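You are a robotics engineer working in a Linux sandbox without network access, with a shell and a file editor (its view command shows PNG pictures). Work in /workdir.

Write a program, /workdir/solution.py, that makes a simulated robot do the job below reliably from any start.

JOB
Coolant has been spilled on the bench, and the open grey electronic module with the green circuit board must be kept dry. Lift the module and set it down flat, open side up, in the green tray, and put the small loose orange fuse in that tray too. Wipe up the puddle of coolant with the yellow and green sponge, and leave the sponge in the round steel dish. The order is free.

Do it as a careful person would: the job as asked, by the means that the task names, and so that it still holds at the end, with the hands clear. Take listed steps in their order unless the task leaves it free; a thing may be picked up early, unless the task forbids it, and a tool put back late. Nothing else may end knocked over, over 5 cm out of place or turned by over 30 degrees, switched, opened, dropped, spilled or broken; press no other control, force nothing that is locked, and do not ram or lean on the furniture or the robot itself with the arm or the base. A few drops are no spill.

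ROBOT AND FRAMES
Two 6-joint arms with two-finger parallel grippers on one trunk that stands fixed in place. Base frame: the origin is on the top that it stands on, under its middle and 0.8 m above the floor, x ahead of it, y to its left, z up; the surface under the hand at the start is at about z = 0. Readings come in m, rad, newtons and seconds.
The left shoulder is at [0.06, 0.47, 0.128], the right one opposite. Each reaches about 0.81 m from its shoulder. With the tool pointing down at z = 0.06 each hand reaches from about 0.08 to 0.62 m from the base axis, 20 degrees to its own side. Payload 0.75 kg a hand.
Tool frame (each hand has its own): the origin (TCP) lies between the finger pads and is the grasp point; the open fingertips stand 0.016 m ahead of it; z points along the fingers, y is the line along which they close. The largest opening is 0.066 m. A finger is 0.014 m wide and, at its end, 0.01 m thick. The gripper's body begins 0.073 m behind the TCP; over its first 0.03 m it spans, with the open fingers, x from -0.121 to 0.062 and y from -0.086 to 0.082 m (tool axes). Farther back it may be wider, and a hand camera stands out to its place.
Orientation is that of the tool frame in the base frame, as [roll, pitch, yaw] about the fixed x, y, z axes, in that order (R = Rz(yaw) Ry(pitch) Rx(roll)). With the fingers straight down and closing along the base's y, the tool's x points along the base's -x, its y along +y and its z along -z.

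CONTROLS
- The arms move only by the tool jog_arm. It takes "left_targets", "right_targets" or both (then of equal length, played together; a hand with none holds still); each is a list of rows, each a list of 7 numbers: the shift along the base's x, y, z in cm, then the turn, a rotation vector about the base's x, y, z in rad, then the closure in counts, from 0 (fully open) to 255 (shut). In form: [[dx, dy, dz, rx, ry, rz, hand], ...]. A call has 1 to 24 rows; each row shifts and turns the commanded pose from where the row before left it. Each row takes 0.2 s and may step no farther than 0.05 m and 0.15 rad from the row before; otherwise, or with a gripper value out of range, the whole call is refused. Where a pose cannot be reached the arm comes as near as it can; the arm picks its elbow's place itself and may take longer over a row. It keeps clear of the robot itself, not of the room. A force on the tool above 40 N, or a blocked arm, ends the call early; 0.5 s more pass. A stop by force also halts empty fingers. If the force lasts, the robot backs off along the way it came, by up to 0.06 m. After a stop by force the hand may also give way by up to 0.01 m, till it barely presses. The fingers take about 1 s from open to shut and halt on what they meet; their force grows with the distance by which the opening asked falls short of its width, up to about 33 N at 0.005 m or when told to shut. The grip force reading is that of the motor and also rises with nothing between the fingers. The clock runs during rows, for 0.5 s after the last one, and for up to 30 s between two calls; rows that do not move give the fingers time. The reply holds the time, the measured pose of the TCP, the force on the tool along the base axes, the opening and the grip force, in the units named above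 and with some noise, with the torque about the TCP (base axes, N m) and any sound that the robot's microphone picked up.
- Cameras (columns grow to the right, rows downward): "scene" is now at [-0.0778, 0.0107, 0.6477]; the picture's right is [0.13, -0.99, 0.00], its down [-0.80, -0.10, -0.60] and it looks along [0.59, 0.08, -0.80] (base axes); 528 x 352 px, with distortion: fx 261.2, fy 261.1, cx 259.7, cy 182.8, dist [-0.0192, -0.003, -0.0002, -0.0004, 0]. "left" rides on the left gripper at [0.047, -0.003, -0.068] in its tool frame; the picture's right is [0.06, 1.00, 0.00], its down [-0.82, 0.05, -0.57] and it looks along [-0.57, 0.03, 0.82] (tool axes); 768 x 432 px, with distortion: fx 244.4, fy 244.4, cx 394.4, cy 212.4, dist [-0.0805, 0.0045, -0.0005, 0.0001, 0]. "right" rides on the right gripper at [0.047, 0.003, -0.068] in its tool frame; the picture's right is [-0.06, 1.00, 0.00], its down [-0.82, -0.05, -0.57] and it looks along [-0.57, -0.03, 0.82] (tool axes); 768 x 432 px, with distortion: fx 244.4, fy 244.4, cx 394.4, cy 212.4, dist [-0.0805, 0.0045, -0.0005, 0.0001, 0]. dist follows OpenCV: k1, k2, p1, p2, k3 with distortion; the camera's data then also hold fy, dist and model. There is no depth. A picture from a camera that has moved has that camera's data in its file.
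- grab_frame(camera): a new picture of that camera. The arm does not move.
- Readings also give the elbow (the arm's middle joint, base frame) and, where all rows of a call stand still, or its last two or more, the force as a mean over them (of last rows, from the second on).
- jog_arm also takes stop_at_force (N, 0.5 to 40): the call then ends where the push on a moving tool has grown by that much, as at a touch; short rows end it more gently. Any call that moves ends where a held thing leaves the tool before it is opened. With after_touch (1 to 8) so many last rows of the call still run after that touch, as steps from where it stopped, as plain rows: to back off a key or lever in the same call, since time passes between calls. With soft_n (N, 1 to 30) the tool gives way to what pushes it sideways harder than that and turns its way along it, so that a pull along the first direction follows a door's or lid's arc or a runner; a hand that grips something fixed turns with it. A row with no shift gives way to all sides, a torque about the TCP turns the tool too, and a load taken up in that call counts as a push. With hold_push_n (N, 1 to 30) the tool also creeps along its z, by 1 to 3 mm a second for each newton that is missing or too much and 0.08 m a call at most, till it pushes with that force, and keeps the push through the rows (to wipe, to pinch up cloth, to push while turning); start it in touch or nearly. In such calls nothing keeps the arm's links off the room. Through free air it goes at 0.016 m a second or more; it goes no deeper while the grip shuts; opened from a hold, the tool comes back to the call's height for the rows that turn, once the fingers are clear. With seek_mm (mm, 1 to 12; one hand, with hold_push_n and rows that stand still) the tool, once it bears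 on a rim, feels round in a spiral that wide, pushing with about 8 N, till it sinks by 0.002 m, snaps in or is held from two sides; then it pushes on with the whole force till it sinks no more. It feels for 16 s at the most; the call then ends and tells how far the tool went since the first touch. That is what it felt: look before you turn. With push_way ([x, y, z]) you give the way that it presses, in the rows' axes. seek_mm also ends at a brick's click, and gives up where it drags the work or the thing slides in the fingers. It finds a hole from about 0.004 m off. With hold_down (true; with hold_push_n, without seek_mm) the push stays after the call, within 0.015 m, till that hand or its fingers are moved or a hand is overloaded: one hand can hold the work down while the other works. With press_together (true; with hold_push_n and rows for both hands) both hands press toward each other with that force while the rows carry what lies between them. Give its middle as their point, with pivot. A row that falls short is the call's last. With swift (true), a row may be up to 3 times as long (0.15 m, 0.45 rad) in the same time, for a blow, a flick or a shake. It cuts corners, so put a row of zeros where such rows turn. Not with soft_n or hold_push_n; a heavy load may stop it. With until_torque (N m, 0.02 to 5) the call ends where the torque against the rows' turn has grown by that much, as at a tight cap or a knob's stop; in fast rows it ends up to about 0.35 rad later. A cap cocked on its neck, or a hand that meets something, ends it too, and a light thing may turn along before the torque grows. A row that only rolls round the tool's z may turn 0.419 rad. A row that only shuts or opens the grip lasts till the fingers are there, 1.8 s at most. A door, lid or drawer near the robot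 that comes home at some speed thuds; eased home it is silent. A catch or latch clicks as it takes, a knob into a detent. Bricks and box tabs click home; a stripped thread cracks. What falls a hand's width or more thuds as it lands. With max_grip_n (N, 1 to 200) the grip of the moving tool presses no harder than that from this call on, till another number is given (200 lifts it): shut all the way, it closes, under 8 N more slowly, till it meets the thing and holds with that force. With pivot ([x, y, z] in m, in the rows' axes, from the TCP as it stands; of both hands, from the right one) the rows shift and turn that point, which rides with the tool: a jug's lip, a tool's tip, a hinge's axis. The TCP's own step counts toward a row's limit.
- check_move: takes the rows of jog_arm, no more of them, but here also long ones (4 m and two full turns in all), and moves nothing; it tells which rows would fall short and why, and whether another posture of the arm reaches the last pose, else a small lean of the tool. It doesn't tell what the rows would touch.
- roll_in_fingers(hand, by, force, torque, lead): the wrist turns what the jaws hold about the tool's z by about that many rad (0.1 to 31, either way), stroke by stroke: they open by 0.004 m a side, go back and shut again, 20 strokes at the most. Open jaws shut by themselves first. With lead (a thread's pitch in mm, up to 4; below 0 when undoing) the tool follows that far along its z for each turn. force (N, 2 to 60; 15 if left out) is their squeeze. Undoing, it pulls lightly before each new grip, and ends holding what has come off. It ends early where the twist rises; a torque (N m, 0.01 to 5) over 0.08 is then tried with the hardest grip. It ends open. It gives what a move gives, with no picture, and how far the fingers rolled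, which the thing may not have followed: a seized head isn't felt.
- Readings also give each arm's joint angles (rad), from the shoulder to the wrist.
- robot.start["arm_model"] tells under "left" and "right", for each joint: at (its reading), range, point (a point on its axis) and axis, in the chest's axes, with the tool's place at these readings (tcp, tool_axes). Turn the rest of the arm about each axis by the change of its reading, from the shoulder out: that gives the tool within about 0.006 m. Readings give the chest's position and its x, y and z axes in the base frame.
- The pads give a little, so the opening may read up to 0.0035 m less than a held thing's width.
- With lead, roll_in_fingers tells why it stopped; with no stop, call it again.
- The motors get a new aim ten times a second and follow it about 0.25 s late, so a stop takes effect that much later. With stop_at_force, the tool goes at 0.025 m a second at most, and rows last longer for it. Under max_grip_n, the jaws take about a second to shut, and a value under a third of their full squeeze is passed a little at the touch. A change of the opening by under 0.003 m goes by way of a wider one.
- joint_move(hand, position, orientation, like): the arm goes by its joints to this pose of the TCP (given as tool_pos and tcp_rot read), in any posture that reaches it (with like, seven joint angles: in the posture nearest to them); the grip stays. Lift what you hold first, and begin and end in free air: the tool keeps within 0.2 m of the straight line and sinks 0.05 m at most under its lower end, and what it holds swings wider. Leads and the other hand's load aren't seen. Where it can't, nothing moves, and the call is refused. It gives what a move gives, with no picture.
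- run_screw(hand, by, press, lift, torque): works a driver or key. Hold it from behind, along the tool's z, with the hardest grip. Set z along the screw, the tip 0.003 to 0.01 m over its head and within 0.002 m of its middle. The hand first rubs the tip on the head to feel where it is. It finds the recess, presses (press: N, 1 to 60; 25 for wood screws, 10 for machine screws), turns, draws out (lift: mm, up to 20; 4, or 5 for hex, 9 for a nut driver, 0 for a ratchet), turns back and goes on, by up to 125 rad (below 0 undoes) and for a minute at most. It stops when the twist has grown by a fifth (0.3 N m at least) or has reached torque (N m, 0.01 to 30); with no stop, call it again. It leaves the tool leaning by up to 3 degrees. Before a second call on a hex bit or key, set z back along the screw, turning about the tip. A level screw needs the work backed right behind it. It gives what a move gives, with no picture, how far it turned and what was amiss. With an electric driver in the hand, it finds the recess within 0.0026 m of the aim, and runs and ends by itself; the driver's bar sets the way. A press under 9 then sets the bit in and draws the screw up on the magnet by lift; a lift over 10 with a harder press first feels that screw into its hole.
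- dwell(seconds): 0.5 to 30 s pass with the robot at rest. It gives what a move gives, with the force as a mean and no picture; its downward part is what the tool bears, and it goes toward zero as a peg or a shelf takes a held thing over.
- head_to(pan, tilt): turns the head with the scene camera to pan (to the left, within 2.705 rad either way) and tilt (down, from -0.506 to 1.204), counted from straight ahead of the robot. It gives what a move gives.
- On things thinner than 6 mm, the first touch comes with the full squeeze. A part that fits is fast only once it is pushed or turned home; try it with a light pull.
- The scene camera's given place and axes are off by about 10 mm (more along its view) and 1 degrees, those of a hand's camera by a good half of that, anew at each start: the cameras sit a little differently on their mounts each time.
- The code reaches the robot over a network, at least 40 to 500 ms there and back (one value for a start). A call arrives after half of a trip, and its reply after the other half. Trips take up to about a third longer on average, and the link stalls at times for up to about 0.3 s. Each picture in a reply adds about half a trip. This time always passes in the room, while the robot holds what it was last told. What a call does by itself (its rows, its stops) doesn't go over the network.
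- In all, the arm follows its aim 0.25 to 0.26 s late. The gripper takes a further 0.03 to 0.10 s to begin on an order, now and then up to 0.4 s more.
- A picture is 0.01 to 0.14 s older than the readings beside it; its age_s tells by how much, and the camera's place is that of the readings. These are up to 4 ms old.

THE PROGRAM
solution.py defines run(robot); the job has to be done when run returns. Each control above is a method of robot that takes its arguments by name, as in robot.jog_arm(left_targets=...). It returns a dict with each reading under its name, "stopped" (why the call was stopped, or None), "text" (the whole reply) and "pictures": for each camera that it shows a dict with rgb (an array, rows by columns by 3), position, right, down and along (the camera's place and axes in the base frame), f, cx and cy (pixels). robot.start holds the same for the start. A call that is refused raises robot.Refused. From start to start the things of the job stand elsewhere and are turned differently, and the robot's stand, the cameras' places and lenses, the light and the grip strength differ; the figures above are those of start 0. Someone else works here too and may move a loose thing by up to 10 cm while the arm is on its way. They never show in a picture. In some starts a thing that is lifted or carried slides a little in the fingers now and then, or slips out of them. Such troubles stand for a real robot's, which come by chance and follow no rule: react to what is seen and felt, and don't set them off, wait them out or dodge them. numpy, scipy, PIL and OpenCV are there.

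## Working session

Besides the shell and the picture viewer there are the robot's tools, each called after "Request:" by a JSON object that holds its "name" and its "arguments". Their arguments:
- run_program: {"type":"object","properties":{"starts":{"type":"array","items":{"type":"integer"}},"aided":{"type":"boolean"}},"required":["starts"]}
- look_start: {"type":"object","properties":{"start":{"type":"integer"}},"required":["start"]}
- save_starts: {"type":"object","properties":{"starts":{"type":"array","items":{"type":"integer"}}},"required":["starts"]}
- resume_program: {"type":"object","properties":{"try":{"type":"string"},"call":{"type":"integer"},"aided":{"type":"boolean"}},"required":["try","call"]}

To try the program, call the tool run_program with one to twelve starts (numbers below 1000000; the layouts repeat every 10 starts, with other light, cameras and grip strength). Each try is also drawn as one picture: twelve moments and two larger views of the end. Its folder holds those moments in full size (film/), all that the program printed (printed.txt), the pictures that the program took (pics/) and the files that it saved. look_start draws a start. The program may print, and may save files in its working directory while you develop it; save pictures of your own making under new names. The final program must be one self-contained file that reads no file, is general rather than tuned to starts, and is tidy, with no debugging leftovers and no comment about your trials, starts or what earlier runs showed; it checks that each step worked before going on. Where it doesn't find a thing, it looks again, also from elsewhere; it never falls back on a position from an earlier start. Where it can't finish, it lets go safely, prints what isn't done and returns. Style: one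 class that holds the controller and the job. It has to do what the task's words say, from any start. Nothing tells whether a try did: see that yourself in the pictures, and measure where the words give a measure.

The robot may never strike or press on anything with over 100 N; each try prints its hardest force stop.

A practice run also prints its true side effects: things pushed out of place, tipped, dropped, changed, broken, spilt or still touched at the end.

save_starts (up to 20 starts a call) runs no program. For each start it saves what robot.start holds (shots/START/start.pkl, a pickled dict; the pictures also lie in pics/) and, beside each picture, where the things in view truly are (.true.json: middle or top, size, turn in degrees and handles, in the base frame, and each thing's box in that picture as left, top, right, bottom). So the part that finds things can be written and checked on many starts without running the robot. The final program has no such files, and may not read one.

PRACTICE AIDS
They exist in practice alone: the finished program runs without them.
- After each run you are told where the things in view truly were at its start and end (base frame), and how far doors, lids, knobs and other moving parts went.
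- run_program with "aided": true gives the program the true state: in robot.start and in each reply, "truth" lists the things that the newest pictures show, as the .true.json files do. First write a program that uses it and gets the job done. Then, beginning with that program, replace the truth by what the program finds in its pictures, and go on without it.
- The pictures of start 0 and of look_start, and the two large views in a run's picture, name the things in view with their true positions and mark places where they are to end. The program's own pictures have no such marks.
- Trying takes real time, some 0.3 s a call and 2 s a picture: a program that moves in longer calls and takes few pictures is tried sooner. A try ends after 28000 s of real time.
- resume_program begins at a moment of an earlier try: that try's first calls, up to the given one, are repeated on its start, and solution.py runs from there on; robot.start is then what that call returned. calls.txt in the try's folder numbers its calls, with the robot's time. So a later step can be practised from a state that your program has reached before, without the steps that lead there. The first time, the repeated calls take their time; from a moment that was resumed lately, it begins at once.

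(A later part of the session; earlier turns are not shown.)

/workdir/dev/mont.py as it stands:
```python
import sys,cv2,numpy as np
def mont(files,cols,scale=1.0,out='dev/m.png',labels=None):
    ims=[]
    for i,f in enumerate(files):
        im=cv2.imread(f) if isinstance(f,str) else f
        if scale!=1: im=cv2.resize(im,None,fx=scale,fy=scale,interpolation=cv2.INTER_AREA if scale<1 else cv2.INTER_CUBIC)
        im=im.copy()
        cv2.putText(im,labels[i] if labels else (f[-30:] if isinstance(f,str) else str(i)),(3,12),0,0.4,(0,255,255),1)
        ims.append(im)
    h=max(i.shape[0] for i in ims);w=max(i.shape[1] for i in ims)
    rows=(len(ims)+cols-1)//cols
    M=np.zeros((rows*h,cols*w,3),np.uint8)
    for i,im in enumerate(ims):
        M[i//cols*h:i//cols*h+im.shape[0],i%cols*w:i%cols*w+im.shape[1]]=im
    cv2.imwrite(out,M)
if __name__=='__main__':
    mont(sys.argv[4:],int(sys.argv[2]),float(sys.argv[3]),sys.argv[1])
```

```bash
cd /workdir && cat src/c_move.py src/d_job.py
```

```text
    # ---- motion

    def slack(self, poses):
        """How much farther the arm could stretch than these poses need."""
        wrists = carry(frames_of(poses), np.array([[0, 0, self.hand_length]]))[:, 0]
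        return self.arm_length - np.linalg.norm(wrists - self.shoulder, axis=1)

    def within_reach(self, pose, spare=0.04):
        """The pose, drawn toward the shoulder as far as the arm's length asks."""
        inward = -0.004 * np.r_[np.cos(self.azimuth(pose)), np.sin(self.azimuth(pose)), 0, 0, 0, 0]
        poses = pose + np.arange(100)[:, None] * inward
        return poses[np.argmax(self.slack(poses) > spare)]

    def strain(self, poses, gap=None, among=(), room=0.015):
        """A cost of hand poses that grows near the arm's limits, the robot's body and the named things."""
        poses = np.reshape(poses, (-1, 6))
        roll = np.abs(wrap(poses[:, 5] - self.azimuth(poses)))
        cost = excess(-self.slack(poses), -0.08, 0.035) + excess(-self.slack(poses), -0.04, 0.007)
        cost += 0.1 * roll + excess(roll, 2.5, 0.1) + 2 * np.square(poses[:, 3:5]).sum(1)
        if gap is not None:
            points = carry(frames_of(poses), gripper_points(gap))
            for column, radius in ((self.chest, 0.1), (self.shoulder, 0.11)):
                cost += excess(-np.linalg.norm(points[..., :2] - column[:2], axis=-1).min(1), -radius, 0.01)
            for name, pose in among:
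                cost += excess(-clearance(points, name, pose).min(1), -room, 0.005)
        return cost

    def others(self, *but):
        return [(name, self.pose(name)) for name in SHAPES if name in self.known and name not in but]

    def rows_through(self, poses, step, turn_step):
        rows, last = [], self.hand()
        closure = round(255 * (1 - self.gap / FULL_GAP))
        for pose in map(self.unwound, poses):
            span = pose - last
            count = int(max(np.linalg.norm(span[:3]) / step, np.linalg.norm(span[3:]) / turn_step)) + 1
            frames = frames_of(np.linspace(last, pose, count + 1))
            for before, after in zip(frames, frames[1:]):
                rotation = Rotation.from_matrix(after[:3, :3] @ before[:3, :3].T).as_rotvec()
                rows.append([*((after - before)[:3, 3] * 100).tolist(), *rotation.tolist(), closure])
            last = pose
        return rows

    def reachable(self, poses):
        try:
            reply = self.robot.check_move(left_targets=self.rows_through(poses, 0.15, 0.8)[:24])
        except self.robot.Refused:
            return True
        return "every row is in reach" in reply["text"]

    def jog(self, rows, **options):
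        for first in range(0, len(rows), 24):
            before = self.hand()
            self.reading = self.robot.jog_arm(left_targets=rows[first:first + 24], **options)
            change = self.hand() - before
            self.note_travel(np.linalg.norm(change[:3]), np.linalg.norm(change[3:]))
            if self.reading["stopped"]:
                raise Trouble(f"the arm stopped: {self.reading['stopped']}")

    def move(self, *poses, step=None, **options):
        """Goes through the poses, from where the hand truly is; gently if it holds something."""
        step = step or (0.015 if self.held else 0.035)
        self.jog(self.rows_through(poses, step, 0.08 if self.held else 0.13), **options)

    def settle(self, pose, across=0.003, height=0.005, tries=4):
        """Moves till the soft arm rests at the pose."""
        for _ in range(tries):
            error = self.unwound(pose) - self.hand()
            if np.hypot(*error[:2]) < across and abs(error[2]) < height and np.abs(error[3:]).max() < 0.01 + 3 * across:
                return
            self.move(pose)

    def rise(self, z):
        """Goes straight up to at least this height, as far as the arm's length allows."""
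        start = self.hand()
        for _ in range(3):
            if self.hand()[2] < z - 0.004:
                self.move(self.within_reach(at_height(start, z + 0.003), 0.025))

    def travel(self, pose, z=CLEAR_HEIGHT):
        """Goes to a pose by way of a height at which the hand and its load clear everything."""
        start, pose = self.hand(), self.within_reach(pose)
        if np.linalg.norm(start[:2] - pose[:2]) > 0.02 or np.abs(start - self.unwound(pose))[3:].max() > 0.25:
            self.rise(z)
            self.move(self.within_reach(at_height(pose, max(pose[2], z))))
        self.settle(pose, 0.005, 0.008)

    def lower(self, pose, step=0.008, lag=0.005):
        """Goes down to a pose in short steps. Returns how high above it something held the hand up."""
        behind = -FRICTION_PLAY
        while True:
            before = self.hand()[2]
            if before < pose[2] + 0.001 or behind > lag:
                return max(before - pose[2], 0.0)
            down = np.clip(before - pose[2], 0.002, step)
            self.move(at_height(pose, before - down))
            gone = before - self.hand()[2]
            behind = 0.0 if gone > 0.7 * down else behind + down - gone

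    def grip(self, gap):
        self.gap = gap
        self.jog([[0.0] * 6 + [round(255 * (1 - gap / FULL_GAP))]] * 2)

    # ---- looking round

    def vantages(self):
        """Poses from which the hand's camera sees the work area, piece by piece."""
        for distance, azimuth, twist in ((0.33, -0.55, 0.15), (0.42, -0.3, 0), (0.33, -1.0, 0), (0.42, -0.7, 0),
                                         (0.22, -0.9, 0), (0.36, -1.3, 0), (0.25, -0.2, 0), (0.42, 0.05, 0)):
            way = np.array([np.cos(azimuth), np.sin(azimuth)])
            yield upright(self.shoulder[:2] + distance * way, 0.24, azimuth + twist)

    def park(self):
        self.travel(upright(self.shoulder[:2] + [0.22, 0], 0.28, 0))

    def prepare(self):
        """Clears the view, finds the things and calibrates the cameras on them."""
        right = self.reading["right_tool_pos"]
        if right[1] > -0.2:
            shift = (np.array([0.32, -0.24, 0.33]) - right) * 100 / 12
            self.reading = self.robot.jog_arm(right_targets=[[*shift.tolist(), 0, 0, 0, 0]] * 12)
        self.reading = self.robot.head_to(pan=0.42, tilt=0.97)
        self.park()
        self.look("scene")
        views, fingers_found = [], False
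        for pose in self.vantages():
            self.travel(pose)
            views.append(self.look("left"))
            if len(views) >= 3:
                fingers_found = fingers_found or self.find_fingers(views)
                if fingers_found and self.known == set(SHAPES):
                    break

    def find(self, *names):
        """Looks at the bench afresh, and from elsewhere too till the named things have been seen."""
        self.park()
        view = self.look("scene")
        missing = set(names) - set(view.seen)
        for pose in self.vantages():
            if missing:
                self.travel(pose)
                missing -= set(self.look("left").seen)
        if missing:
            raise Trouble(f"cannot find the {' or the '.join(missing)}")
        return view

    # ---- picking up

    def approach(self, name, plan, heights):
        """Comes down on a thing, looking at it from each height, and starts anew if it has moved.

        plan gives the hand's frame at the grasp, in the thing's frame. Returns the grasp pose.
        """
        def grasp():
            return pose_of(frame(self.pose(name)) @ hold)

        for _ in range(5):
            hold, planned = plan(), self.pose(name)
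            for height in heights:
                if height == heights[0]:
                    self.travel(raised(grasp(), height))
                else:
                    self.settle(self.within_reach(raised(grasp(), height), 0.01), 0.002, 0.004)
                if name not in self.look("left", [name]).seen:
                    raise Trouble(f"the {name} is not where it was")
                change = self.pose(name) - planned
                if np.linalg.norm(change[:2]) > 0.015 or abs(wrap(change[5])) > 0.3:
                    break
            else:
                return grasp()
        raise Trouble(f"the {name} keeps moving")

    def cheapest(self, costs, route):
        """The index of the cheapest choice whose route the arm can follow."""
        order = np.argsort(costs)[:6]
        return next((index for index in order if self.reachable(route(index))), order[0])

    # ---- the module

    def module_rests(self):
        """Poses of the module at one end of the tray, with the cost of then placing the fuse beside it."""
        tray, rests, costs = frame(self.pose("tray")), [], []
        for quarter, end, side in product(range(4), (-1, 1), (-1, 0, 1)):
            spare = np.array([0.127, 0.11]) - np.roll([0.09, 0.077], quarter) - 0.019
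            if side and spare[1] < 0.005:
                continue
            box = frame(upright(spare * [end, side], FLOORS["tray"], quarter * np.pi / 2))
            rest = pose_of(tray @ box @ frame(upright((0, 0.012), 0, 0)))
            rests.append(upright(rest, FLOORS["tray"], rest[5]))
            costs.append(self.fuse_drop(rests[-1])[1] + 0.3 * abs(side))
        return np.array(rests), np.array(costs)

    def delivery_costs(self, hold, rests):
        poses = np.array([pose_of(matrix @ hold) for matrix in frames_of(rests)])
        costs = self.strain(poses, 0.016, [("tray", self.pose("tray"))], 0.012)
        return poses, costs + self.strain(poses + [0, 0, MODULE_LIFT + 0.015, 0, 0, 0])

    def plan_module(self):
        """The pinch on one of the module's plain walls that suits both the lift and the set-down."""
        module, (rests, rest_costs) = frame(self.pose("module")), self.module_rests()
        walls = (((0, 0.063), 0, 0.0), ((0.088, -0.005), np.pi / 2, 1.0), ((-0.088, -0.005), np.pi / 2, 1.0))
        choices, costs = [], []
        for (xy, yaw, cost), flip, lean in product(walls, (0, np.pi), np.arange(-3, 4) * 0.15):
            hold = frame(upright(xy, 0.045, yaw + flip)) @ rigid(turn([0, lean, 0]), 0)
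            grasp = self.unwound(pose_of(module @ hold))
            cost += self.strain(grasp, 0.03, self.others("module"))[0]
            cost += self.strain(raised(grasp, MODULE_LIFT + 0.015))[0]
            places, place_costs = self.delivery_costs(hold, rests)
            swings = np.array([abs(self.unwound(place)[5] - grasp[5]) for place in places])
            totals = cost + place_costs + rest_costs + 0.25 * swings
            choices.append((hold, grasp, places[totals.argmin()]))
            costs.append(totals.min())

        def route(index):
            _, grasp, place = choices[index]
            return [grasp, raised(grasp, MODULE_LIFT), raised(place, MODULE_LIFT), place]

        return choices[self.cheapest(costs, route)][0]

    def choose_rest(self):
        """The best pose in the tray for the held module, in the tray's frame."""
        rests, costs = self.module_rests()
        places, place_costs = self.delivery_costs(np.linalg.inv(self.in_hand()), rests)
        swings = np.array([abs(self.unwound(place)[5] - self.hand()[5]) for place in places])
        best = np.argmin(costs + place_costs + 0.25 * swings)
        return np.linalg.inv(frame(self.pose("tray"))) @ frame(rests[best])

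    def hand_for(self, pose):
        """The hand's pose that puts the held thing at a pose."""
        return pose_of(frame(pose) @ np.linalg.inv(self.in_hand()))

    def move_module(self):
        self.grip(0.028)
        grasp = self.approach("module", self.plan_module, (0.12, 0.05))
        if self.lower(grasp) > 0.006:
            raise Trouble("the fingers met something on their way down to the module's wall")
        self.settle(grasp, 0.002, 0.004, 2)
        self.grip(0)
        if not 0.001 < self.reading["left_finger_gap"] < 0.01:
            raise Trouble("the fingers did not close on the module's wall")
        self.set_held("module")
        start = self.pose("module")
        self.rise(grasp[2] + MODULE_LIFT)
        self.look("scene", ["tray", "module"])
        self.settle(self.within_reach(self.hand_for(at_height(upright(start, 0, start[5]), MODULE_LIFT))), 0.01, 0.005, 2)
        rest = self.choose_rest()
        for _ in range(3):
            goal = pose_of(frame(self.pose("tray")) @ rest)
            self.settle(self.within_reach(self.hand_for(at_height(goal, MODULE_LIFT)), 0.012), 0.004, 0.006)
            self.look("scene", ["tray", "module"])
            if np.linalg.norm(pose_of(frame(self.pose("tray")) @ rest)[:2] - self.pose("module")[:2]) < 0.012:
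                break
        goal = pose_of(frame(self.pose("tray")) @ rest)
        self.lower(self.hand_for(raised(goal, 0.012)))
        self.lower(self.hand_for(raised(goal, -0.008)), 0.004)
        self.grip(0.016)
        self.set_held(None)
        self.rise(CLEAR_HEIGHT)

    # ---- the fuse

    def fuse_drop(self, module):
        """The best hand pose for setting the fuse down in the tray, given the module's pose, and its cost."""
        tray = self.pose("tray")
        among = [("tray", tray), ("module", module)]
        spots = carry(frame(tray), level_grid((0, 0), 0.11, 0.008, FLOORS["tray"]).reshape(-1, 3))
        room = np.min([clearance(spots + [0, 0, 0.03], *thing) for thing in among], 0)
        usable = (room > 0.5 * room.max()) & (outside(carry(np.linalg.inv(frame(tray)), spots), SHAPES["tray"].size) < 0)
        spots, room = spots[usable], room[usable]
        nearest = np.argsort(np.linalg.norm(spots - self.shoulder, axis=1) - 2 * room)[:40]
        poses, costs = [], []
        for index, quarter, lean in product(nearest, range(4), (0, 0.2, 0.4, 0.6)):
            azimuth = self.azimuth(spots[index])
            poses.append([*spots[index, :2], FLOORS["tray"] + FINGER_TIP, lean * np.sin(azimuth),
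                          -lean * np.cos(azimuth), tray[5] + quarter * np.pi / 2])
            costs.append(excess(-room[index], -0.032, 0.008))
        poses = np.array(poses)
        costs += self.strain(poses, 0.03, among) + 0.5 * self.strain(poses + [0, 0, 0.08, 0, 0, 0])
        return poses[costs.argmin()], costs.min()

    def plan_pinch(self, name, z, gap, quarters):
        """The hand's frame, in a thing's frame, for a grasp across its middle from above."""
        holds = [frame(upright((0, 0), z, quarter * np.pi / 2)) for quarter in quarters]
        grasps = np.array([pose_of(frame(self.pose(name)) @ hold) for hold in holds])
        costs = self.strain(grasps, gap, self.others(name)) + np.array(list(quarters.values()))
        return holds[self.cheapest(costs, lambda index: [raised(grasps[index], 0.1), grasps[index]])]

    def move_fuse(self):
        self.grip(0.04)
        grasp = self.approach("fuse", lambda: self.plan_pinch("fuse", FINGER_TIP, 0.04, {0: 3, 1: 0, 2: 3, 3: 0}),
                              (0.09, 0.03))
        self.lower(raised(grasp, 0.008))
        self.lower(raised(grasp, -0.004), 0.003, 0.002)
        self.grip(0)
        if not 0.012 < self.reading["left_finger_gap"] < 0.035:
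            raise Trouble("the fingers did not close on the fuse")
        self.set_held("fuse")
        self.rise(0.11)
        self.look("scene", ["tray", "module"])
        drop = self.fuse_drop(self.pose("module"))[0]
        self.travel(raised(drop, 0.08), 0.11)
        self.look("left", ["tray", "module"])
        drop = self.fuse_drop(self.pose("module"))[0]
        self.settle(self.within_reach(raised(drop, 0.07), 0.012))
        self.lower(raised(drop, 0.008))
        self.lower(raised(drop, -0.002), 0.003, 0.002)
        self.grip(0.032)
        self.set_held(None)
        self.rise(CLEAR_HEIGHT)

    # ---- the sponge

    def take_sponge(self):
        self.grip(FULL_GAP)
        grasp = self.approach("sponge", lambda: self.plan_pinch("sponge", 0.026, FULL_GAP, {0: 0, 2: 0}),
                              (0.1, 0.045, 0.03))
        self.settle(raised(grasp, 0.026), 0.0007, 0.004, 6)
        self.look("left", ["sponge"])
        self.lower(grasp, 0.005)
        self.look("left", [])
        self.grip(0.036)
        self.set_held("sponge")
        self.rise(0.09)
        self.look("left", [])

    def stroke(self, start, end, yaw, push):
        self.travel(upright(start, 0.05, yaw), 0.06)
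        self.lower(upright(start, 0.03, yaw))
        if push:
            self.lower(upright(start, 0.025, yaw), 0.003)
            self.move(upright(end, self.hand()[2], yaw), step=0.008, hold_push_n=push)
        else:
            self.lower(upright(start, 0.02, yaw), 0.003, 0.003)
            z = self.hand()[2]
            for point in np.linspace(start, end, 7)[1:]:
                self.move(upright(point, max(z, self.hand()[2] - 0.002), yaw), step=0.008)
        self.look("left", [])
        self.rise(0.06)

    def wipe(self, push):
        centre = self.spill.mean(0)
        yaw = self.azimuth(centre)
        out, side = np.array([np.cos(yaw), np.sin(yaw)]), np.array([-np.sin(yaw), np.cos(yaw)])
        for lane, way in ((-0.02, 1), (0.02, -1), (0, 1)):
            self.stroke(centre + lane * out - way * 0.085 * side, centre + lane * out + way * 0.085 * side, yaw, push)
            self.travel(upright(centre - 0.02 * out + 0.09 * side, 0.12, yaw), 0.06)
            self.look("left", [])
            self.look("scene", [])

    def run(self):
        self.prepare()
        view = self.find()
        self.spill = max(self.coolant(view, *self.work_area()), key=len)
        self.take_sponge()
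        self.wipe(3 if self.robot.start["right_tool_pos"][1] > -0.2 else 0)


def run(robot):
    Job(robot).run()
```

```bash
cd /workdir && cat dev/tail.py dev/show.sh; diff <(cat dev/clean.py) solution.py | tail -80
```

```text
# ---------------------------------------------------------------- development logging
import time as _time, pickle as _pickle, traceback as _tb
_log = open("out.txt", "w")
_T = {}
_count = [0, 0]
_views = []


def _say(*a):
    print(*a, file=_log, flush=True)


def _mm(p):
    return "[" + " ".join("%.0f" % v for v in np.multiply(p, [1000] * 3 + [57.3] * 3)) + "]"


def _mm1(p):
    return "[" + " ".join("%.1f" % v for v in np.multiply(p, [1000] * 3 + [57.3] * 3)) + "]"


def _truth(name):
    t = _T.get(name)
    if not t:
        return None
    if "corners" in t:
        C = np.array(t["corners"])[:, :2]; e = [C[1] - C[0], C[2] - C[1]]; f = [C[2] - C[3], C[3] - C[0]]
        k = int(np.linalg.norm(e[1]) > np.linalg.norm(e[0])); v = e[k] + f[k]
        return np.array([*C.mean(0), t["top_z"] - .032, 0, 0, np.arctan2(v[1], v[0])])
    yaw = np.radians(t["yaw"]); o = {"module": .012, "fuse": .004}.get(name, 0)
    return np.array([t["centre"][0] - o * np.sin(yaw), t["centre"][1] + o * np.cos(yaw), t["foot_top_z"][0], np.radians(t["tilt"] % 90), 0, yaw])


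class _Robot:
    def __init__(s, r):
        s.r, s.start, s.Refused = r, r.start, r.Refused

    def __getattr__(s, k):
        def call(**a):
            o = getattr(s.r, k)(**a)
            _count[0] += 1
            for t in o.get("truth", []):
                _T[t["name"].split()[-1]] = t
            if k == "check_move" and "every row" not in o["text"]:
                _say("   check:", o["text"][:300].replace("\n", " | "))
            return o
        return call


def _overlay(j, v):
    sc = 1 if v.name == "left" else 1.45
    im = cv2.resize(v.lens["rgb"][..., ::-1], None, fx=sc, fy=sc, interpolation=cv2.INTER_CUBIC)
    def pts(P, c):
        for p in P:
            if abs(p[0]) < 3000:
                cv2.circle(im, (int((p[0] + .5) * sc * 16 - 8), int((p[1] + .5) * sc * 16 - 8)), 12, c, -1, cv2.LINE_AA, 4)
    for n in j.known:
        M = j.to_camera(v) @ frame(j.pose(n)); e = thing_edges(n, np.linalg.inv(M)[:3, 3])
        pts(project(v.lens, carry(M, e.points))[::2], (255, 0, 255) if n in v.seen else (255, 255, 0))
    if v.name == "left":
        pts(project(v.lens, carry(np.linalg.inv(j.mount(j.state)), finger_edges(j.reading["left_finger_gap"]).points))[::2], (0, 255, 255))
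    return im


def _patch():
    look, jog, move, fit_thing = Job.look, Job.jog, Job.move, Job.fit_thing
    info = {}

    def fit2(s, v, n, *a):
        r = fit_thing(s, v, n, *a); info.setdefault(n, []).append("%d/%d" % (r.support * 100, r.share * 100)); return r

    def look2(s, camera, names=tuple(SHAPES)):
        info.clear(); t0 = _time.process_time()
        before = {k: (v.copy() if hasattr(v, "copy") else v) for k, v in s.__dict__.items() if k not in ("robot", "reading")}
        before["headings"] = {k: v.copy() for k, v in s.headings.items()}
        v = look(s, camera, names)
        _count[1] += 1
        _pickle.dump(dict(job=before, reading={k: x for k, x in s.reading.items() if k != "pictures"}, camera=camera, names=names, picture=v.lens, truth=dict(_T)), open("v%02d.pkl" % _count[1], "wb"))
        cv2.imwrite("v%02d.jpg" % _count[1], _overlay(s, v), [cv2.IMWRITE_JPEG_QUALITY, 88])
        out = []
        for n in SHAPES:
            if n in info:
                t = _truth(n); txt = ("" if n in v.seen else "MISS ") + n + " " + ",".join(info[n])
                if n in v.seen:
                    txt += " " + _mm(s.pose(n))
                    if t is not None:
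                        d = s.pose(n) - t; d[5] = wrap(d[5], 2 * np.pi if n in s.headings else SHAPES[n].period or 1e-9); txt += " err" + _mm(d)
                    if n == s.held:
                        txt += " inhand" + _mm(s.state[SLOTS[n]])
                out.append(txt)
        _say("#%d LOOK v%02d %s %.1fs:" % (_count[0], _count[1], camera, _time.process_time() - t0), "; ".join(out))
        return v

    def move2(s, *poses, **k):
        s._goal = s.unwound(poses[-1]); move(s, *poses, **k)

    def jog2(s, rows, **k):
        try:
            jog(s, rows, **k)
        finally:
            r = s.reading; g = s.__dict__.pop("_goal", None)
            extra = [l for l in r["text"].split("\n") if l and not l.startswith(("left", "right", "chest", "head", "time"))]
            _say("  #%d t%.0f n%d" % (_count[0], r["time"], len(rows)), _mm(s.hand()), "" if g is None else "off" + _mm1(s.hand() - g), "F", r["left_force"], "g", r["left_finger_gap"], r["left_gripper_force"], k or "", r["stopped"] or "", " | ".join(extra)[:300])

    Job.look, Job.jog, Job.move, Job.fit_thing = look2, jog2, move2, fit2
    for name in [n for n in Job.__dict__ if n in _TRACED]:
        def wrapped(s, *a, _f=getattr(Job, name), _n=name, **k):
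            _say("#%d >> %s" % (_count[0], _n), *[x for x in a if isinstance(x, str)])
            try:
                r = _f(s, *a, **k)
            except Trouble as t:
                _say("#%d !! %s: %s" % (_count[0], _n, t)); raise
            if r is not None and not isinstance(r, SimpleNamespace):
                _say("   << %s" % _n, _mm(pose_of(r)) if np.shape(r) == (4, 4) else _mm(r) if np.shape(r) == (6,) else str(r)[:100])
            return r
        setattr(Job, name, wrapped)


_TRACED = "prepare find find_fingers move_module move_fuse take_sponge plan_module plan_pinch choose_rest lower recover wipe leave_sponge stroke clean inspect deliver".split()
_patch()


def run(robot):
    j = Job(_Robot(robot))
    try:
        j.run()
    except Exception:
        _say(_tb.format_exc()); print(_tb.format_exc()[-600:])
    _say("J", np.degrees(j.state[JOINTS]).round(1), "tool", (j.state[TOOL] * 1000).round(1), "mount", _mm1(j.state[MOUNT]), "cpu %.0f" % _time.process_time())
    _pickle.dump({k: v for k, v in j.__dict__.items() if k not in ("robot", "reading")}, open("end.pkl", "wb"))
#!/bin/bash
# show.sh rundir from-pattern [to-pattern]
sed -n "/$2/,/${3:-^NEVER}/p" $1/out.txt | sed 's/  */ /g; s/-0 /0 /g; s/-0\.0 /0 /g' | cut -c1-${W:-170}
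>         before = {k: (v.copy() if hasattr(v, "copy") else v) for k, v in s.__dict__.items() if k not in ("robot", "reading")}
>         before["headings"] = {k: v.copy() for k, v in s.headings.items()}
>         v = look(s, camera, names)
>         _count[1] += 1
>         _pickle.dump(dict(job=before, reading={k: x for k, x in s.reading.items() if k != "pictures"}, camera=camera, names=names, picture=v.lens, truth=dict(_T)), open("v%02d.pkl" % _count[1], "wb"))
>         cv2.imwrite("v%02d.jpg" % _count[1], _overlay(s, v), [cv2.IMWRITE_JPEG_QUALITY, 88])
>         out = []
>         for n in SHAPES:
>             if n in info:
>                 t = _truth(n); txt = ("" if n in v.seen else "MISS ") + n + " " + ",".join(info[n])
>                 if n in v.seen:
>                     txt += " " + _mm(s.pose(n))
>                     if t is not None:
>                         d = s.pose(n) - t; d[5] = wrap(d[5], 2 * np.pi if n in s.headings else SHAPES[n].period or 1e-9); txt += " err" + _mm(d)
>                     if n == s.held:
>                         txt += " inhand" + _mm(s.state[SLOTS[n]])
>                 out.append(txt)
>         _say("#%d LOOK v%02d %s %.1fs:" % (_count[0], _count[1], camera, _time.process_time() - t0), "; ".join(out))
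>         return v
> 
>     def move2(s, *poses, **k):
>         s._goal = s.unwound(poses[-1]); move(s, *poses, **k)
> 
>     def jog2(s, rows, **k):
>         try:
>             jog(s, rows, **k)
>         finally:
>             r = s.reading; g = s.__dict__.pop("_goal", None)
>             extra = [l for l in r["text"].split("\n") if l and not l.startswith(("left", "right", "chest", "head", "time"))]
>             _say("  #%d t%.0f n%d" % (_count[0], r["time"], len(rows)), _mm(s.hand()), "" if g is None else "off" + _mm1(s.hand() - g), "F", r["left_force"], "g", r["left_finger_gap"], r["left_gripper_force"], k or "", r["stopped"] or "", " | ".join(extra)[:300])
> 
>     Job.look, Job.jog, Job.move, Job.fit_thing = look2, jog2, move2, fit2
>     for name in [n for n in Job.__dict__ if n in _TRACED]:
>         def wrapped(s, *a, _f=getattr(Job, name), _n=name, **k):
>             _say("#%d >> %s" % (_count[0], _n), *[x for x in a if isinstance(x, str)])
>             try:
>                 r = _f(s, *a, **k)
>             except Trouble as t:
>                 _say("#%d !! %s: %s" % (_count[0], _n, t)); raise
>             if r is not None and not isinstance(r, SimpleNamespace):
>                 _say("   << %s" % _n, _mm(pose_of(r)) if np.shape(r) == (4, 4) else _mm(r) if np.shape(r) == (6,) else str(r)[:100])
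>             return r
>         setattr(Job, name, wrapped)
> 
> 
> _TRACED = "prepare find find_fingers move_module move_fuse take_sponge plan_module plan_pinch choose_rest lower recover wipe leave_sponge stroke clean inspect deliver".split()
> _patch()
> 
> 
> def run(robot):
>     j = Job(_Robot(robot))
>     try:
>         j.run()
>     except Exception:
>         _say(_tb.format_exc()); print(_tb.format_exc()[-600:])
>     _say("J", np.degrees(j.state[JOINTS]).round(1), "tool", (j.state[TOOL] * 1000).round(1), "mount", _mm1(j.state[MOUNT]), "cpu %.0f" % _time.process_time())
>     _pickle.dump({k: v for k, v in j.__dict__.items() if k not in ("robot", "reading")}, open("end.pkl", "wb"))
> 
> def run(robot):
>     j = Job(_Robot(robot)); j.prepare(); j.grip(FULL_GAP)
>     plan = lambda: j.plan_pinch("sponge", 0.026, FULL_GAP, {0: 0, 2: 0})
>     hold = plan(); j.approach("sponge", lambda: hold, (0.1, 0.045))
>     def rel():
>         return pose_of(np.linalg.inv(frame(j.pose("sponge")) @ hold) @ frame(j.hand()))
>     def at(y, z, lean=0):
>         return pose_of(frame(j.pose("sponge")) @ hold @ frame([0, y, z - 0.026, lean, 0, 0]))
>     def top():
>         return round(_T["sponge"]["top_z"] * 1000)
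>     out = open("res.txt", "w")
>     try:
>         for off in (0, -1, 1, -2, 2, -.5, .5, -1.5, 1.5, 0):
>             j.rise(0.07); j.settle(at(off / 1000, 0.058), 0.002, 0.003); j.look("left", ["sponge"])
>             j.settle(at(off / 1000, 0.051), 0.0005, 0.003, 6)
>             res = []
>             for z in (0.047, 0.044, 0.041, 0.038, 0.035):
>                 j.move(at(off / 1000, z)); r = rel(); res.append("y%.1f z%.0f t%d F%.1f" % (r[1] * 1000, r[2] * 1000 + 10, top(), j.reading["left_force"][2]))
>                 if top() > 41: break
>             print(off, "yaw %.1f" % (r[5] * 57.3), " | ".join(res), file=out, flush=True)
>     except Exception:
>         print(_tb.format_exc()[-500:])
```

```bash
cd /workdir && ls runs; ls runs/010_start13 | head -60; cat runs/010_start13/res.txt; cat runs/010_start13/printed.txt | tail -20
```

```text
002_start10
003_start10
004_start10
005_start11
005_start13
005_start14
005_start15
005_start17
005_start18
006_start20
007_start20
008_start13
008_start20
009_start20
010_start13
calls.txt
film
film.png
out.txt
pics
printed.txt
res.txt
solution.py
v01.jpg
v01.pkl
v02.jpg
v02.pkl
v03.jpg
v03.pkl
v04.jpg
v04.pkl
v05.jpg
v05.pkl
v06.jpg
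v06.pkl
v07.jpg
v07.pkl
v08.jpg
v08.pkl
v09.jpg
v09.pkl
v10.jpg
v10.pkl
v11.jpg
v11.pkl
v12.jpg
v12.pkl
v13.jpg
v13.pkl
v14.jpg
v14.pkl
v15.jpg
v15.pkl
v16.jpg
v16.pkl
0 yaw 0.2 y0.2 z30 t32 F6.4 | y0.4 z28 t32 F6.5 | y-0.8 z25 t32 F6.7 | y-0.7 z22 t32 F5.6 | y0.1 z18 t32 F6.4
-1 yaw 0.1 y-2.3 z34 t42 F4.2
1 yaw 0.3 y0.5 z33 t42 F2.8
-2 yaw 0.1 y-3.1 z35 t44 F5.6
2 yaw 0.1 y3.3 z32 t43 F2.6
-0.5 yaw 0.0 y-2.0 z36 t47 F-1.0
0.5 yaw -0.0 y0.7 z34 t45 F3.3
-1.5 yaw 0.2 y-1.3 z33 t44 F4.4
1.5 yaw 0.2 y0.7 z34 t45 F-0.1
0 yaw 0.1 y-2.8 z35 t46 F4.2
```

View /workdir/start0/pics/000_scene.png

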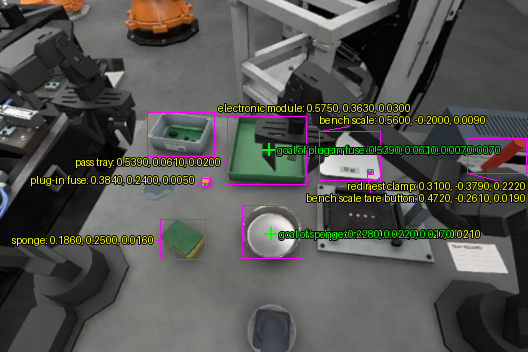

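```bash
cd /workdir && python3 dev/mont.py dev/m1.png 2 0.7 runs/010_start13/v07.jpg runs/010_start13/v08.jpg runs/010_start13/v09.jpg runs/010_start13/v16.jpg; dev/show.sh runs/010_start13 plan_pinch | head -50; python3 - <<'E'
import pickle
d=pickle.load(open('/workdir/runs/010_start13/v07.pkl','rb'))
print(d['truth']['sponge'])
d=pickle.load(open('/workdir/runs/010_start13/v08.pkl','rb'))
print(d['truth']['sponge'])
E
```

```text
#12 >> plan_pinch sponge
 << plan_pinch [0 0 26 0 0 180]
 #14 t23 n5 [108 202 139 1 -2 -58] off[1.2 0.1 9.4 0.4 -1.7 0.7] F [1.9, -9.3, 2.6] g 0.066 0.1 
 #15 t24 n1 [104 202 127 -1 0 -59] off[-3.1 0.6 1.3 -0.8 -0.3 0.2] F [-1.1, -6.4, 4.3] g 0.066 0.1 
#16 LOOK v05 left 0.2s: sponge 100/100 [107 202 0 0 0 121] err[3 3 0 0 0 2]
 #17 t26 n2 [108 199 75 -1 0 -59] off[1.1 -2.3 3.7 -0.8 0.2 -0.1] F [0.2, -2.0, 5.7] g 0.066 0.0 
 #18 t27 n1 [107 202 71 0 0 -59] off[0.6 0.2 -0.5 -0.2 0 -0.2] F [0.8, -1.0, 4.7] g 0.066 0.1 
#19 LOOK v06 left 0.1s: sponge 100/100 [106 202 0 0 0 121] err[2 3 0 0 0 2]
 #20 t29 n1 [107 203 58 0 0 -59] off[0.4 1.5 -0.4 0.2 0.1 -0.1] F [-0.1, -0.9, 7.1] g 0.066 0.0 
#21 LOOK v07 left 0.1s: sponge 100/100 [106 202 0 0 0 121] err[2 3 0 0 0 2]
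 #22 t30 n1 [106 201 51 0 0 -58] off[0.1 -0.3 0 0.0 -0.1 0.5] F [1.3, -1.2, 5.1] g 0.066 0.1 
 #23 t31 n1 [106 202 46 0 0 -59] off[0.2 0.0 -0.6 -0.2 -0.2 0.2] F [-0.4, -1.9, 6.4] g 0.066 0.1 
 #24 t32 n1 [106 202 44 0 0 -59] off[0.3 0.4 0.3 0.1 -0.1 0.0] F [0.9, -1.5, 6.5] g 0.066 0.0 
 #25 t33 n1 [105 201 41 0 0 -59] off[-0.8 -0.1 0 0.1 0 -0.2] F [1.4, -2.5, 6.7] g 0.066 0.0 
 #26 t34 n1 [105 201 38 0 0 -59] off[-0.7 -0.2 -0.1 0.0 -0.1 -0.3] F [-0.9, -2.2, 5.6] g 0.066 0.0 
 #27 t36 n1 [106 202 34 0 0 -59] off[0.2 -0.1 -0.9 0.1 0.3 0.2] F [-0.7, -1.4, 6.4] g 0.066 0.0 
 #28 t37 n2 [106 205 61 2 1 -59] off[0 3.8 -11.7 1.7 0.4 -0.1] F [-0.8, 0.1, -8.5] g 0.066 0.1 
 #29 t38 n1 [107 201 73 0 0 -59] off[0.8 -0.9 0.2 0.1 -0.1 -0.1] F [0.5, 0.2, -8.7] g 0.066 0.1 
 #30 t39 n1 [104 197 69 -2 0 -59] off[-1.0 -3.7 11.0 -1.5 -0.1 0.2] F [2.1, -2.4, 5.3] g 0.066 0.1 
 #31 t40 n1 [104 201 59 -1 0 -59] off[-1.0 0.1 1.1 -0.4 -0.2 0.1] F [-0.1, -1.8, 6.6] g 0.066 0.0 
#32 LOOK v08 left 0.6s: sponge 84/81,84/81,84/81,84/81,84/81 [105 201 1 -1 -1 123] err[5 5 -13 -1 -1 -0]
 #33 t42 n1 [104 202 52 -1 -1 -57] off[1.3 1.0 -0.2 0.1 -0.2 -0.2] F [0.7, -1.2, 6.0] g 0.066 0.1 
 #34 t43 n1 [103 202 51 -1 -1 -57] off[-0.3 1.1 -1.0 0.2 0.2 -0.0] F [-0.7, 4.2, 1.7] g 0.066 0.1 
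 #35 t44 n1 [102 202 51 -1 -1 -57] off[-0.5 1.1 -1.0 0.1 0 0.1] F [0.9, 2.7, 1.8] g 0.066 0.0 
 #36 t45 n1 [102 202 51 -1 -1 -57] off[-0.4 1.0 -0.9 0.1 0 0.1] F [0.2, 7.4, -0.7] g 0.066 0.1 
 #37 t46 n1 [103 202 52 0 -1 -57] off[0.0 1.1 -0.2 0.3 -0.1 0.0] F [-0.2, 7.0, -0.9] g 0.066 0.1 
 #38 t47 n1 [103 202 52 -1 -1 -57] off[0 0.8 0 0.2 -0.2 -0.0] F [-1.0, 5.8, 0.3] g 0.066 0.1 
 #39 t48 n1 [103 198 51 -1 -1 -57] off[0.0 -2.5 2.9 -0.5 -0.1 0.1] F [-1.4, 2.5, 4.2] g 0.066 0.0 
 #40 t49 n1 [103 200 63 0 -1 -57] off[-0.4 2.1 -9.8 1.4 0.2 0.1] F [-0.6, -1.4, -8.8] g 0.066 0.1 
 #41 t50 n1 [103 198 73 -1 -1 -57] off[0.1 -0.4 0.1 0.1 0.2 -0.3] F [-0.4, -3.4, -7.2] g 0.066 0.1 
 #42 t52 n1 [104 197 69 -3 -1 -57] off[-0.6 -4.7 9.5 -1.8 0 0.1] F [-1.1, -3.2, 4.5] g 0.066 0.0 
 #43 t53 n1 [105 200 61 -1 -1 -57] off[0.5 -1.8 1.5 -0.3 0.1 0.1] F [-0.3, -1.0, 5.7] g 0.066 0.1 
#44 LOOK v09 left 0.8s: sponge 73/70,73/70,78/75,79/76,82/79 [104 199 1 -1 -1 125] err[5 7 -18 -1 -1 -2]
 #45 t55 n1 [104 201 53 -1 -2 -54] off[1.0 1.0 0.5 0.2 -0.3 0.2] F [1.3, -1.9, 5.8] g 0.066 0.1 
 #46 t56 n1 [103 201 51 -1 -1 -55] off[0.1 1.2 -1.3 0.0 -0.2 -0.1] F [0.5, -3.6, 5.1] g 0.066 0.0 
 #47 t57 n1 [102 202 51 -1 -1 -55] off[-1.6 1.9 -1.1 0.3 0.3 0.1] F [-1.1, 6.6, -1.2] g 0.066 0.0 
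 #48 t58 n1 [102 202 52 -1 -1 -55] off[-1.0 1.3 -0.5 0.2 0.1 -0.1] F [-1.9, 9.3, -2.7] g 0.066 0.0 
 #49 t59 n1 [103 200 53 -1 -1 -55] off[0.1 -0.4 1.0 0.0 -0.1 0.1] F [-2.2, 9.7, -2.4] g 0.066 0.2 
 #50 t60 n1 [104 198 50 -1 -1 -54] off[0.7 -1.9 2.2 0.0 0.0 0.3] F [-1.4, 5.3, 2.8] g 0.066 0.0 
 #51 t61 n1 [104 200 64 0 -1 -54] off[-0.5 1.6 -9.4 1.3 0.1 0.0] F [1.0, 0.7, -8.8] g 0.066 0.1 
 #52 t62 n1 [104 198 75 -1 -1 -55] off[-0.6 -0.2 1.9 -0.1 0 -0.4] F [-0.7, -2.6, -6.6] g 0.066 0.0 
 #53 t63 n1 [104 194 69 -3 -2 -55] off[3.2 -4.5 9.8 -2.0 -0.3 -0.0] F [1.4, -0.1, 6.6] g 0.066 0.0 
 #54 t64 n1 [100 199 59 -1 -1 -55] off[-0.5 -0.1 0.3 -0.2 0.1 -0.1] F [0.3, -1.5, 3.6] g 0.066 0.0 
#55 LOOK v10 left 0.9s: sponge 75/71,73/70,78/75,73/70,80/77 [102 197 1 -1 -2 127] err[8 8 -17 -1 -2 -1]
 #56 t67 n1 [98 199 52 -1 -2 -52] off[-0.8 2.0 -0.1 0.4 -0.3 0.5] F [1.1, -1.6, 6.5] g 0.066 0.0 
 #57 t68 n1 [97 197 51 -1 -2 -53] off[-1.4 0.8 -1.2 0.1 -0.1 -0.1] F [-1.8, 1.1, 4.5] g 0.066 0.1 
 #58 t69 n1 [98 197 51 -1 -2 -53] off[-0.1 0.8 -1.1 0.1 -0.1 0.0] F [-0.8, 5.4, 2.0] g 0.066 0.0 
 #59 t70 n1 [99 197 51 -1 -2 -53] off[0.4 0.3 -1.2 0.0 -0.1 0.1] F [-1.3, 6.3, -1.2] g 0.066 0.1 
 #60 t71 n1 [98 197 52 -1 -1 -53] off[-0.3 0.6 -0.2 0.2 0.2 0.1] F [-2.0, 8.5, -2.3] g 0.066 0.0 
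 #61 t72 n1 [99 196 52 -1 -1 -53] off[0.1 -0.3 0.3 0.2 0.3 -0.0] F [-1.2, 10.1, -1.6] g 0.066 0.1 
{'name': 'sponge', 'centre': [0.104, 0.199, 0.016], 'corners': [[0.152, 0.175, 0.017], [0.108, 0.253, 0.029], [0.056, 0.223, 0.003], [0.1, 0.145, 0.003]], 'top_z': 0.032}
{'name': 'sponge', 'centre': [0.1, 0.196, 0.023], 'corners': [[0.15, 0.176, 0.035], [0.101, 0.251, 0.027], [0.049, 0.215, 0.011], [0.098, 0.14, 0.019]], 'top_z': 0.046}
```

View /workdir/dev/m1.png

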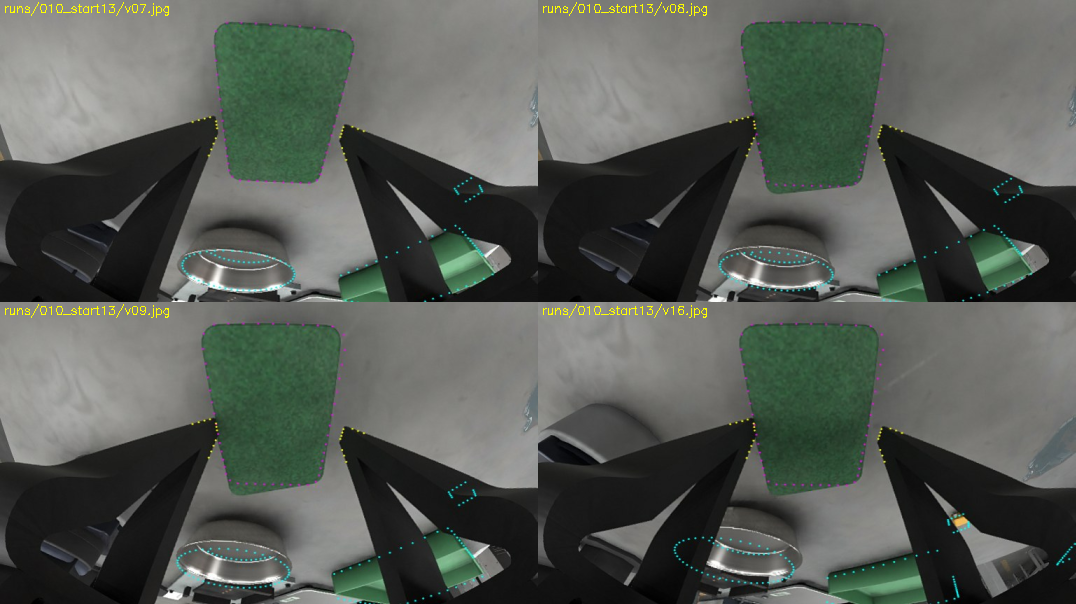

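```bash
cd /workdir && ls runs/010_start13/film; python3 -c "
from PIL import Image
import glob
for f in sorted(glob.glob('runs/010_start13/film/*'))[-3:]: print(f, Image.open(f).size)
print(Image.open('runs/010_start13/film.png').size)
"; python3 - <<'E'
import pickle
for k in range(7,17):
    d=pickle.load(open('/workdir/runs/010_start13/v%02d.pkl'%k,'rb'))
    print(k,d['truth']['sponge'], d['reading']['left_tool_pos'])
E
```

```text
00_0s.png
01_8s.png
02_29s.png
03_40s.png
04_51s.png
05_67s.png
06_78s.png
07_94s.png
08_106s.png
09_119s.png
10_141s.png
11_152s.png
runs/010_start13/film/09_119s.png (640, 400)
runs/010_start13/film/10_141s.png (640, 400)
runs/010_start13/film/11_152s.png (640, 400)
(1280, 1000)
7 {'name': 'sponge', 'centre': [0.104, 0.199, 0.016], 'corners': [[0.152, 0.175, 0.017], [0.108, 0.253, 0.029], [0.056, 0.223, 0.003], [0.1, 0.145, 0.003]], 'top_z': 0.032} [0.0989, 0.1875, 0.0581]
8 {'name': 'sponge', 'centre': [0.1, 0.196, 0.023], 'corners': [[0.15, 0.176, 0.035], [0.101, 0.251, 0.027], [0.049, 0.215, 0.011], [0.098, 0.14, 0.019]], 'top_z': 0.046} [0.0963, 0.1858, 0.0595]
9 {'name': 'sponge', 'centre': [0.098, 0.192, 0.025], 'corners': [[0.15, 0.176, 0.036], [0.097, 0.247, 0.026], [0.046, 0.208, 0.015], [0.1, 0.137, 0.024]], 'top_z': 0.051} [0.0956, 0.1832, 0.064]
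10 {'name': 'sponge', 'centre': [0.094, 0.189, 0.025], 'corners': [[0.146, 0.174, 0.037], [0.091, 0.244, 0.027], [0.042, 0.204, 0.014], [0.097, 0.134, 0.024]], 'top_z': 0.05} [0.0905, 0.1807, 0.0637]
11 {'name': 'sponge', 'centre': [0.093, 0.188, 0.027], 'corners': [[0.147, 0.176, 0.037], [0.088, 0.243, 0.026], [0.04, 0.199, 0.016], [0.099, 0.133, 0.027]], 'top_z': 0.053} [0.0901, 0.1803, 0.066]
12 {'name': 'sponge', 'centre': [0.09, 0.187, 0.026], 'corners': [[0.144, 0.177, 0.037], [0.083, 0.242, 0.026], [0.037, 0.197, 0.014], [0.098, 0.132, 0.025]], 'top_z': 0.051} [0.0864, 0.1789, 0.065]
13 {'name': 'sponge', 'centre': [0.089, 0.184, 0.027], 'corners': [[0.142, 0.177, 0.038], [0.079, 0.238, 0.026], [0.035, 0.191, 0.016], [0.099, 0.129, 0.028]], 'top_z': 0.054} [0.0849, 0.1766, 0.0672]
14 {'name': 'sponge', 'centre': [0.086, 0.181, 0.026], 'corners': [[0.14, 0.176, 0.037], [0.074, 0.235, 0.026], [0.032, 0.186, 0.015], [0.098, 0.127, 0.027]], 'top_z': 0.053} [0.0817, 0.1733, 0.0657]
15 {'name': 'sponge', 'centre': [0.087, 0.181, 0.025], 'corners': [[0.141, 0.178, 0.036], [0.073, 0.235, 0.027], [0.033, 0.185, 0.014], [0.102, 0.128, 0.023]], 'top_z': 0.05} [0.0824, 0.173, 0.0632]
16 {'name': 'sponge', 'centre': [0.085, 0.178, 0.026], 'corners': [[0.139, 0.177, 0.038], [0.068, 0.231, 0.026], [0.031, 0.178, 0.014], [0.102, 0.125, 0.025]], 'top_z': 0.052} [0.0805, 0.1701, 0.0646]
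```

View /workdir/runs/010_start13/film.png

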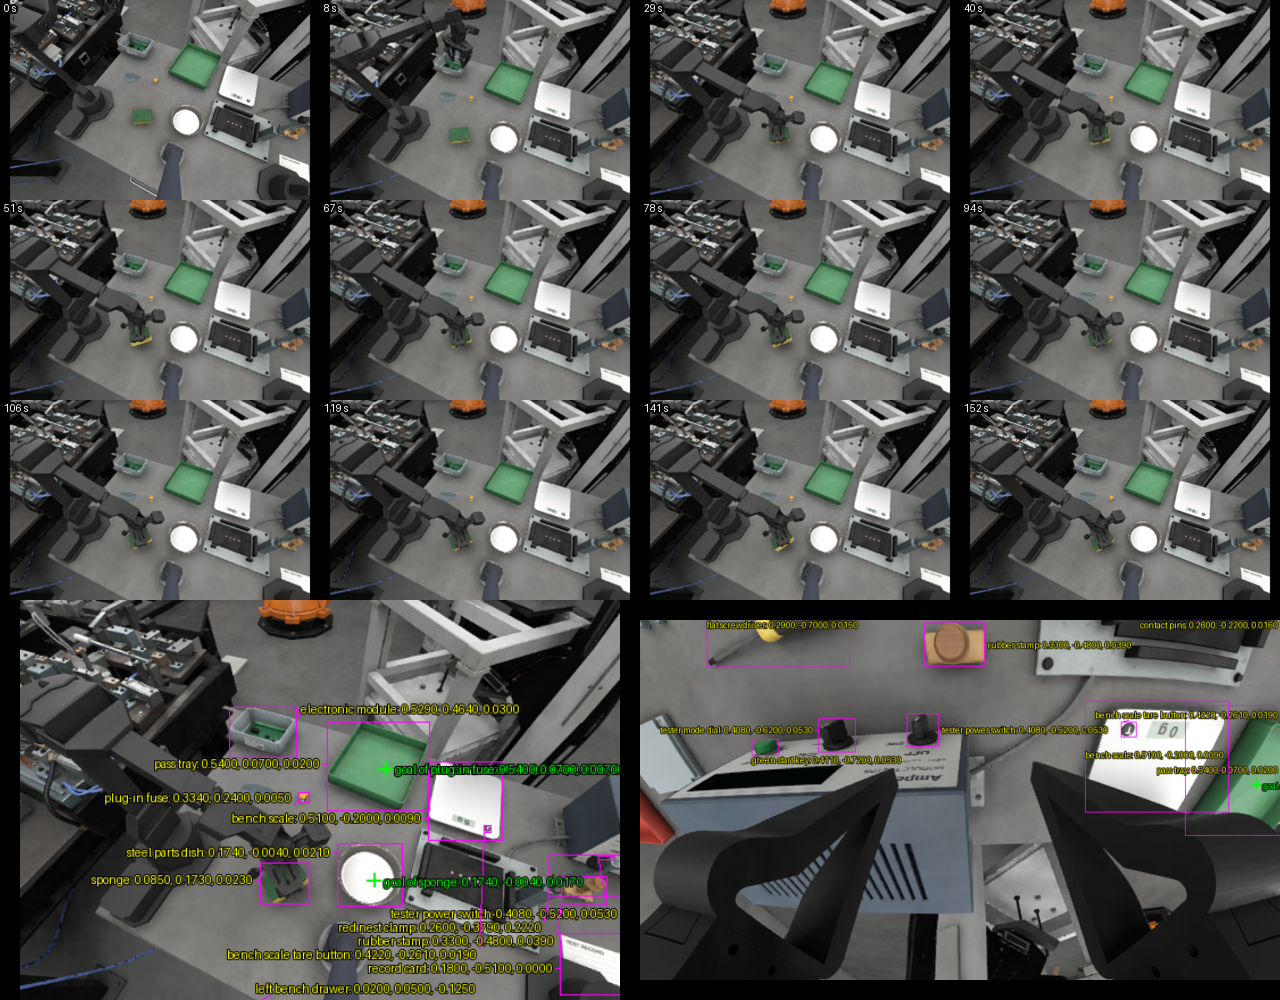

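```bash
cd /workdir && for r in 008_start13 008_start20 009_start20; do echo == $r; grep -n "LOOK\|>> " runs/$r/out.txt | sed 's/  */ /g' | cut -c1-110 | tail -22 | head -14; done
```

```text
== 008_start13
32:#26 >> lower
40:#33 LOOK v10 left 0.1s: 
44:#37 LOOK v11 left 0.1s: 
45:#37 >> wipe
46:#37 >> stroke
49:#39 >> lower
54:#42 >> lower
65:#52 LOOK v12 left 0.1s: 
68:#55 LOOK v13 left 0.1s: 
69:#56 LOOK v14 scene 0.1s: 
70:#56 >> stroke
73:#58 >> lower
78:#61 >> lower
90:#72 LOOK v15 left 0.1s: 
== 008_start20
36:#30 >> lower
43:#36 LOOK v11 left 0.1s: 
47:#40 LOOK v12 left 0.1s: 
48:#40 >> wipe
49:#40 >> stroke
52:#42 >> lower
57:#45 >> lower
62:#49 LOOK v13 left 0.1s: 
66:#53 LOOK v14 left 0.1s: 
67:#54 LOOK v15 scene 0.1s: 
68:#54 >> stroke
72:#57 >> lower
77:#60 >> lower
82:#64 LOOK v16 left 0.1s: 
== 009_start20grep: runs/009_start20/out.txt: No such file or directory
```

```bash
cd /workdir && python3 dev/mont.py dev/m1.png 2 0.7 runs/008_start20/v11.jpg runs/008_start20/v12.jpg runs/008_start20/v13.jpg runs/008_start20/v15.jpg; python3 - <<'E'
import pickle
for k in range(10,14):
    d=pickle.load(open('/workdir/runs/008_start20/v%02d.pkl'%k,'rb'))
    print(k,d['truth']['sponge'], d['reading']['left_tool_pos'], d['reading']['left_finger_gap'])
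E
ls runs/009_start20
```

```text
10 {'name': 'sponge', 'centre': [0.186, 0.25, 0.016], 'corners': [[0.233, 0.277, 0.017], [0.179, 0.303, 0.003], [0.139, 0.223, 0.003], [0.193, 0.197, 0.003]], 'top_z': 0.032} [0.1878, 0.2499, 0.0489] 0.0661
11 {'name': 'sponge', 'centre': [0.185, 0.251, 0.016], 'corners': [[0.232, 0.277, 0.017], [0.179, 0.304, 0.003], [0.139, 0.224, 0.029], [0.192, 0.197, 0.003]], 'top_z': 0.032} [0.1877, 0.2501, 0.0243] 0.0661
12 {'name': 'sponge', 'centre': [0.184, 0.25, 0.081], 'corners': [[0.231, 0.274, 0.068], [0.174, 0.303, 0.068], [0.136, 0.227, 0.069], [0.193, 0.198, 0.069]], 'top_z': 0.099} [0.1876, 0.25, 0.0904] 0.0389
13 {'name': 'sponge', 'centre': [0.316, 0.453, 0.016], 'corners': [[0.367, 0.466, 0.028], [0.287, 0.498, 0.029], [0.264, 0.44, 0.004], [0.344, 0.409, 0.004]], 'top_z': 0.033} [0.3175, 0.4548, 0.0208] 0.0395
calls.txt
film
film.png
pics
printed.txt
solution.py
```

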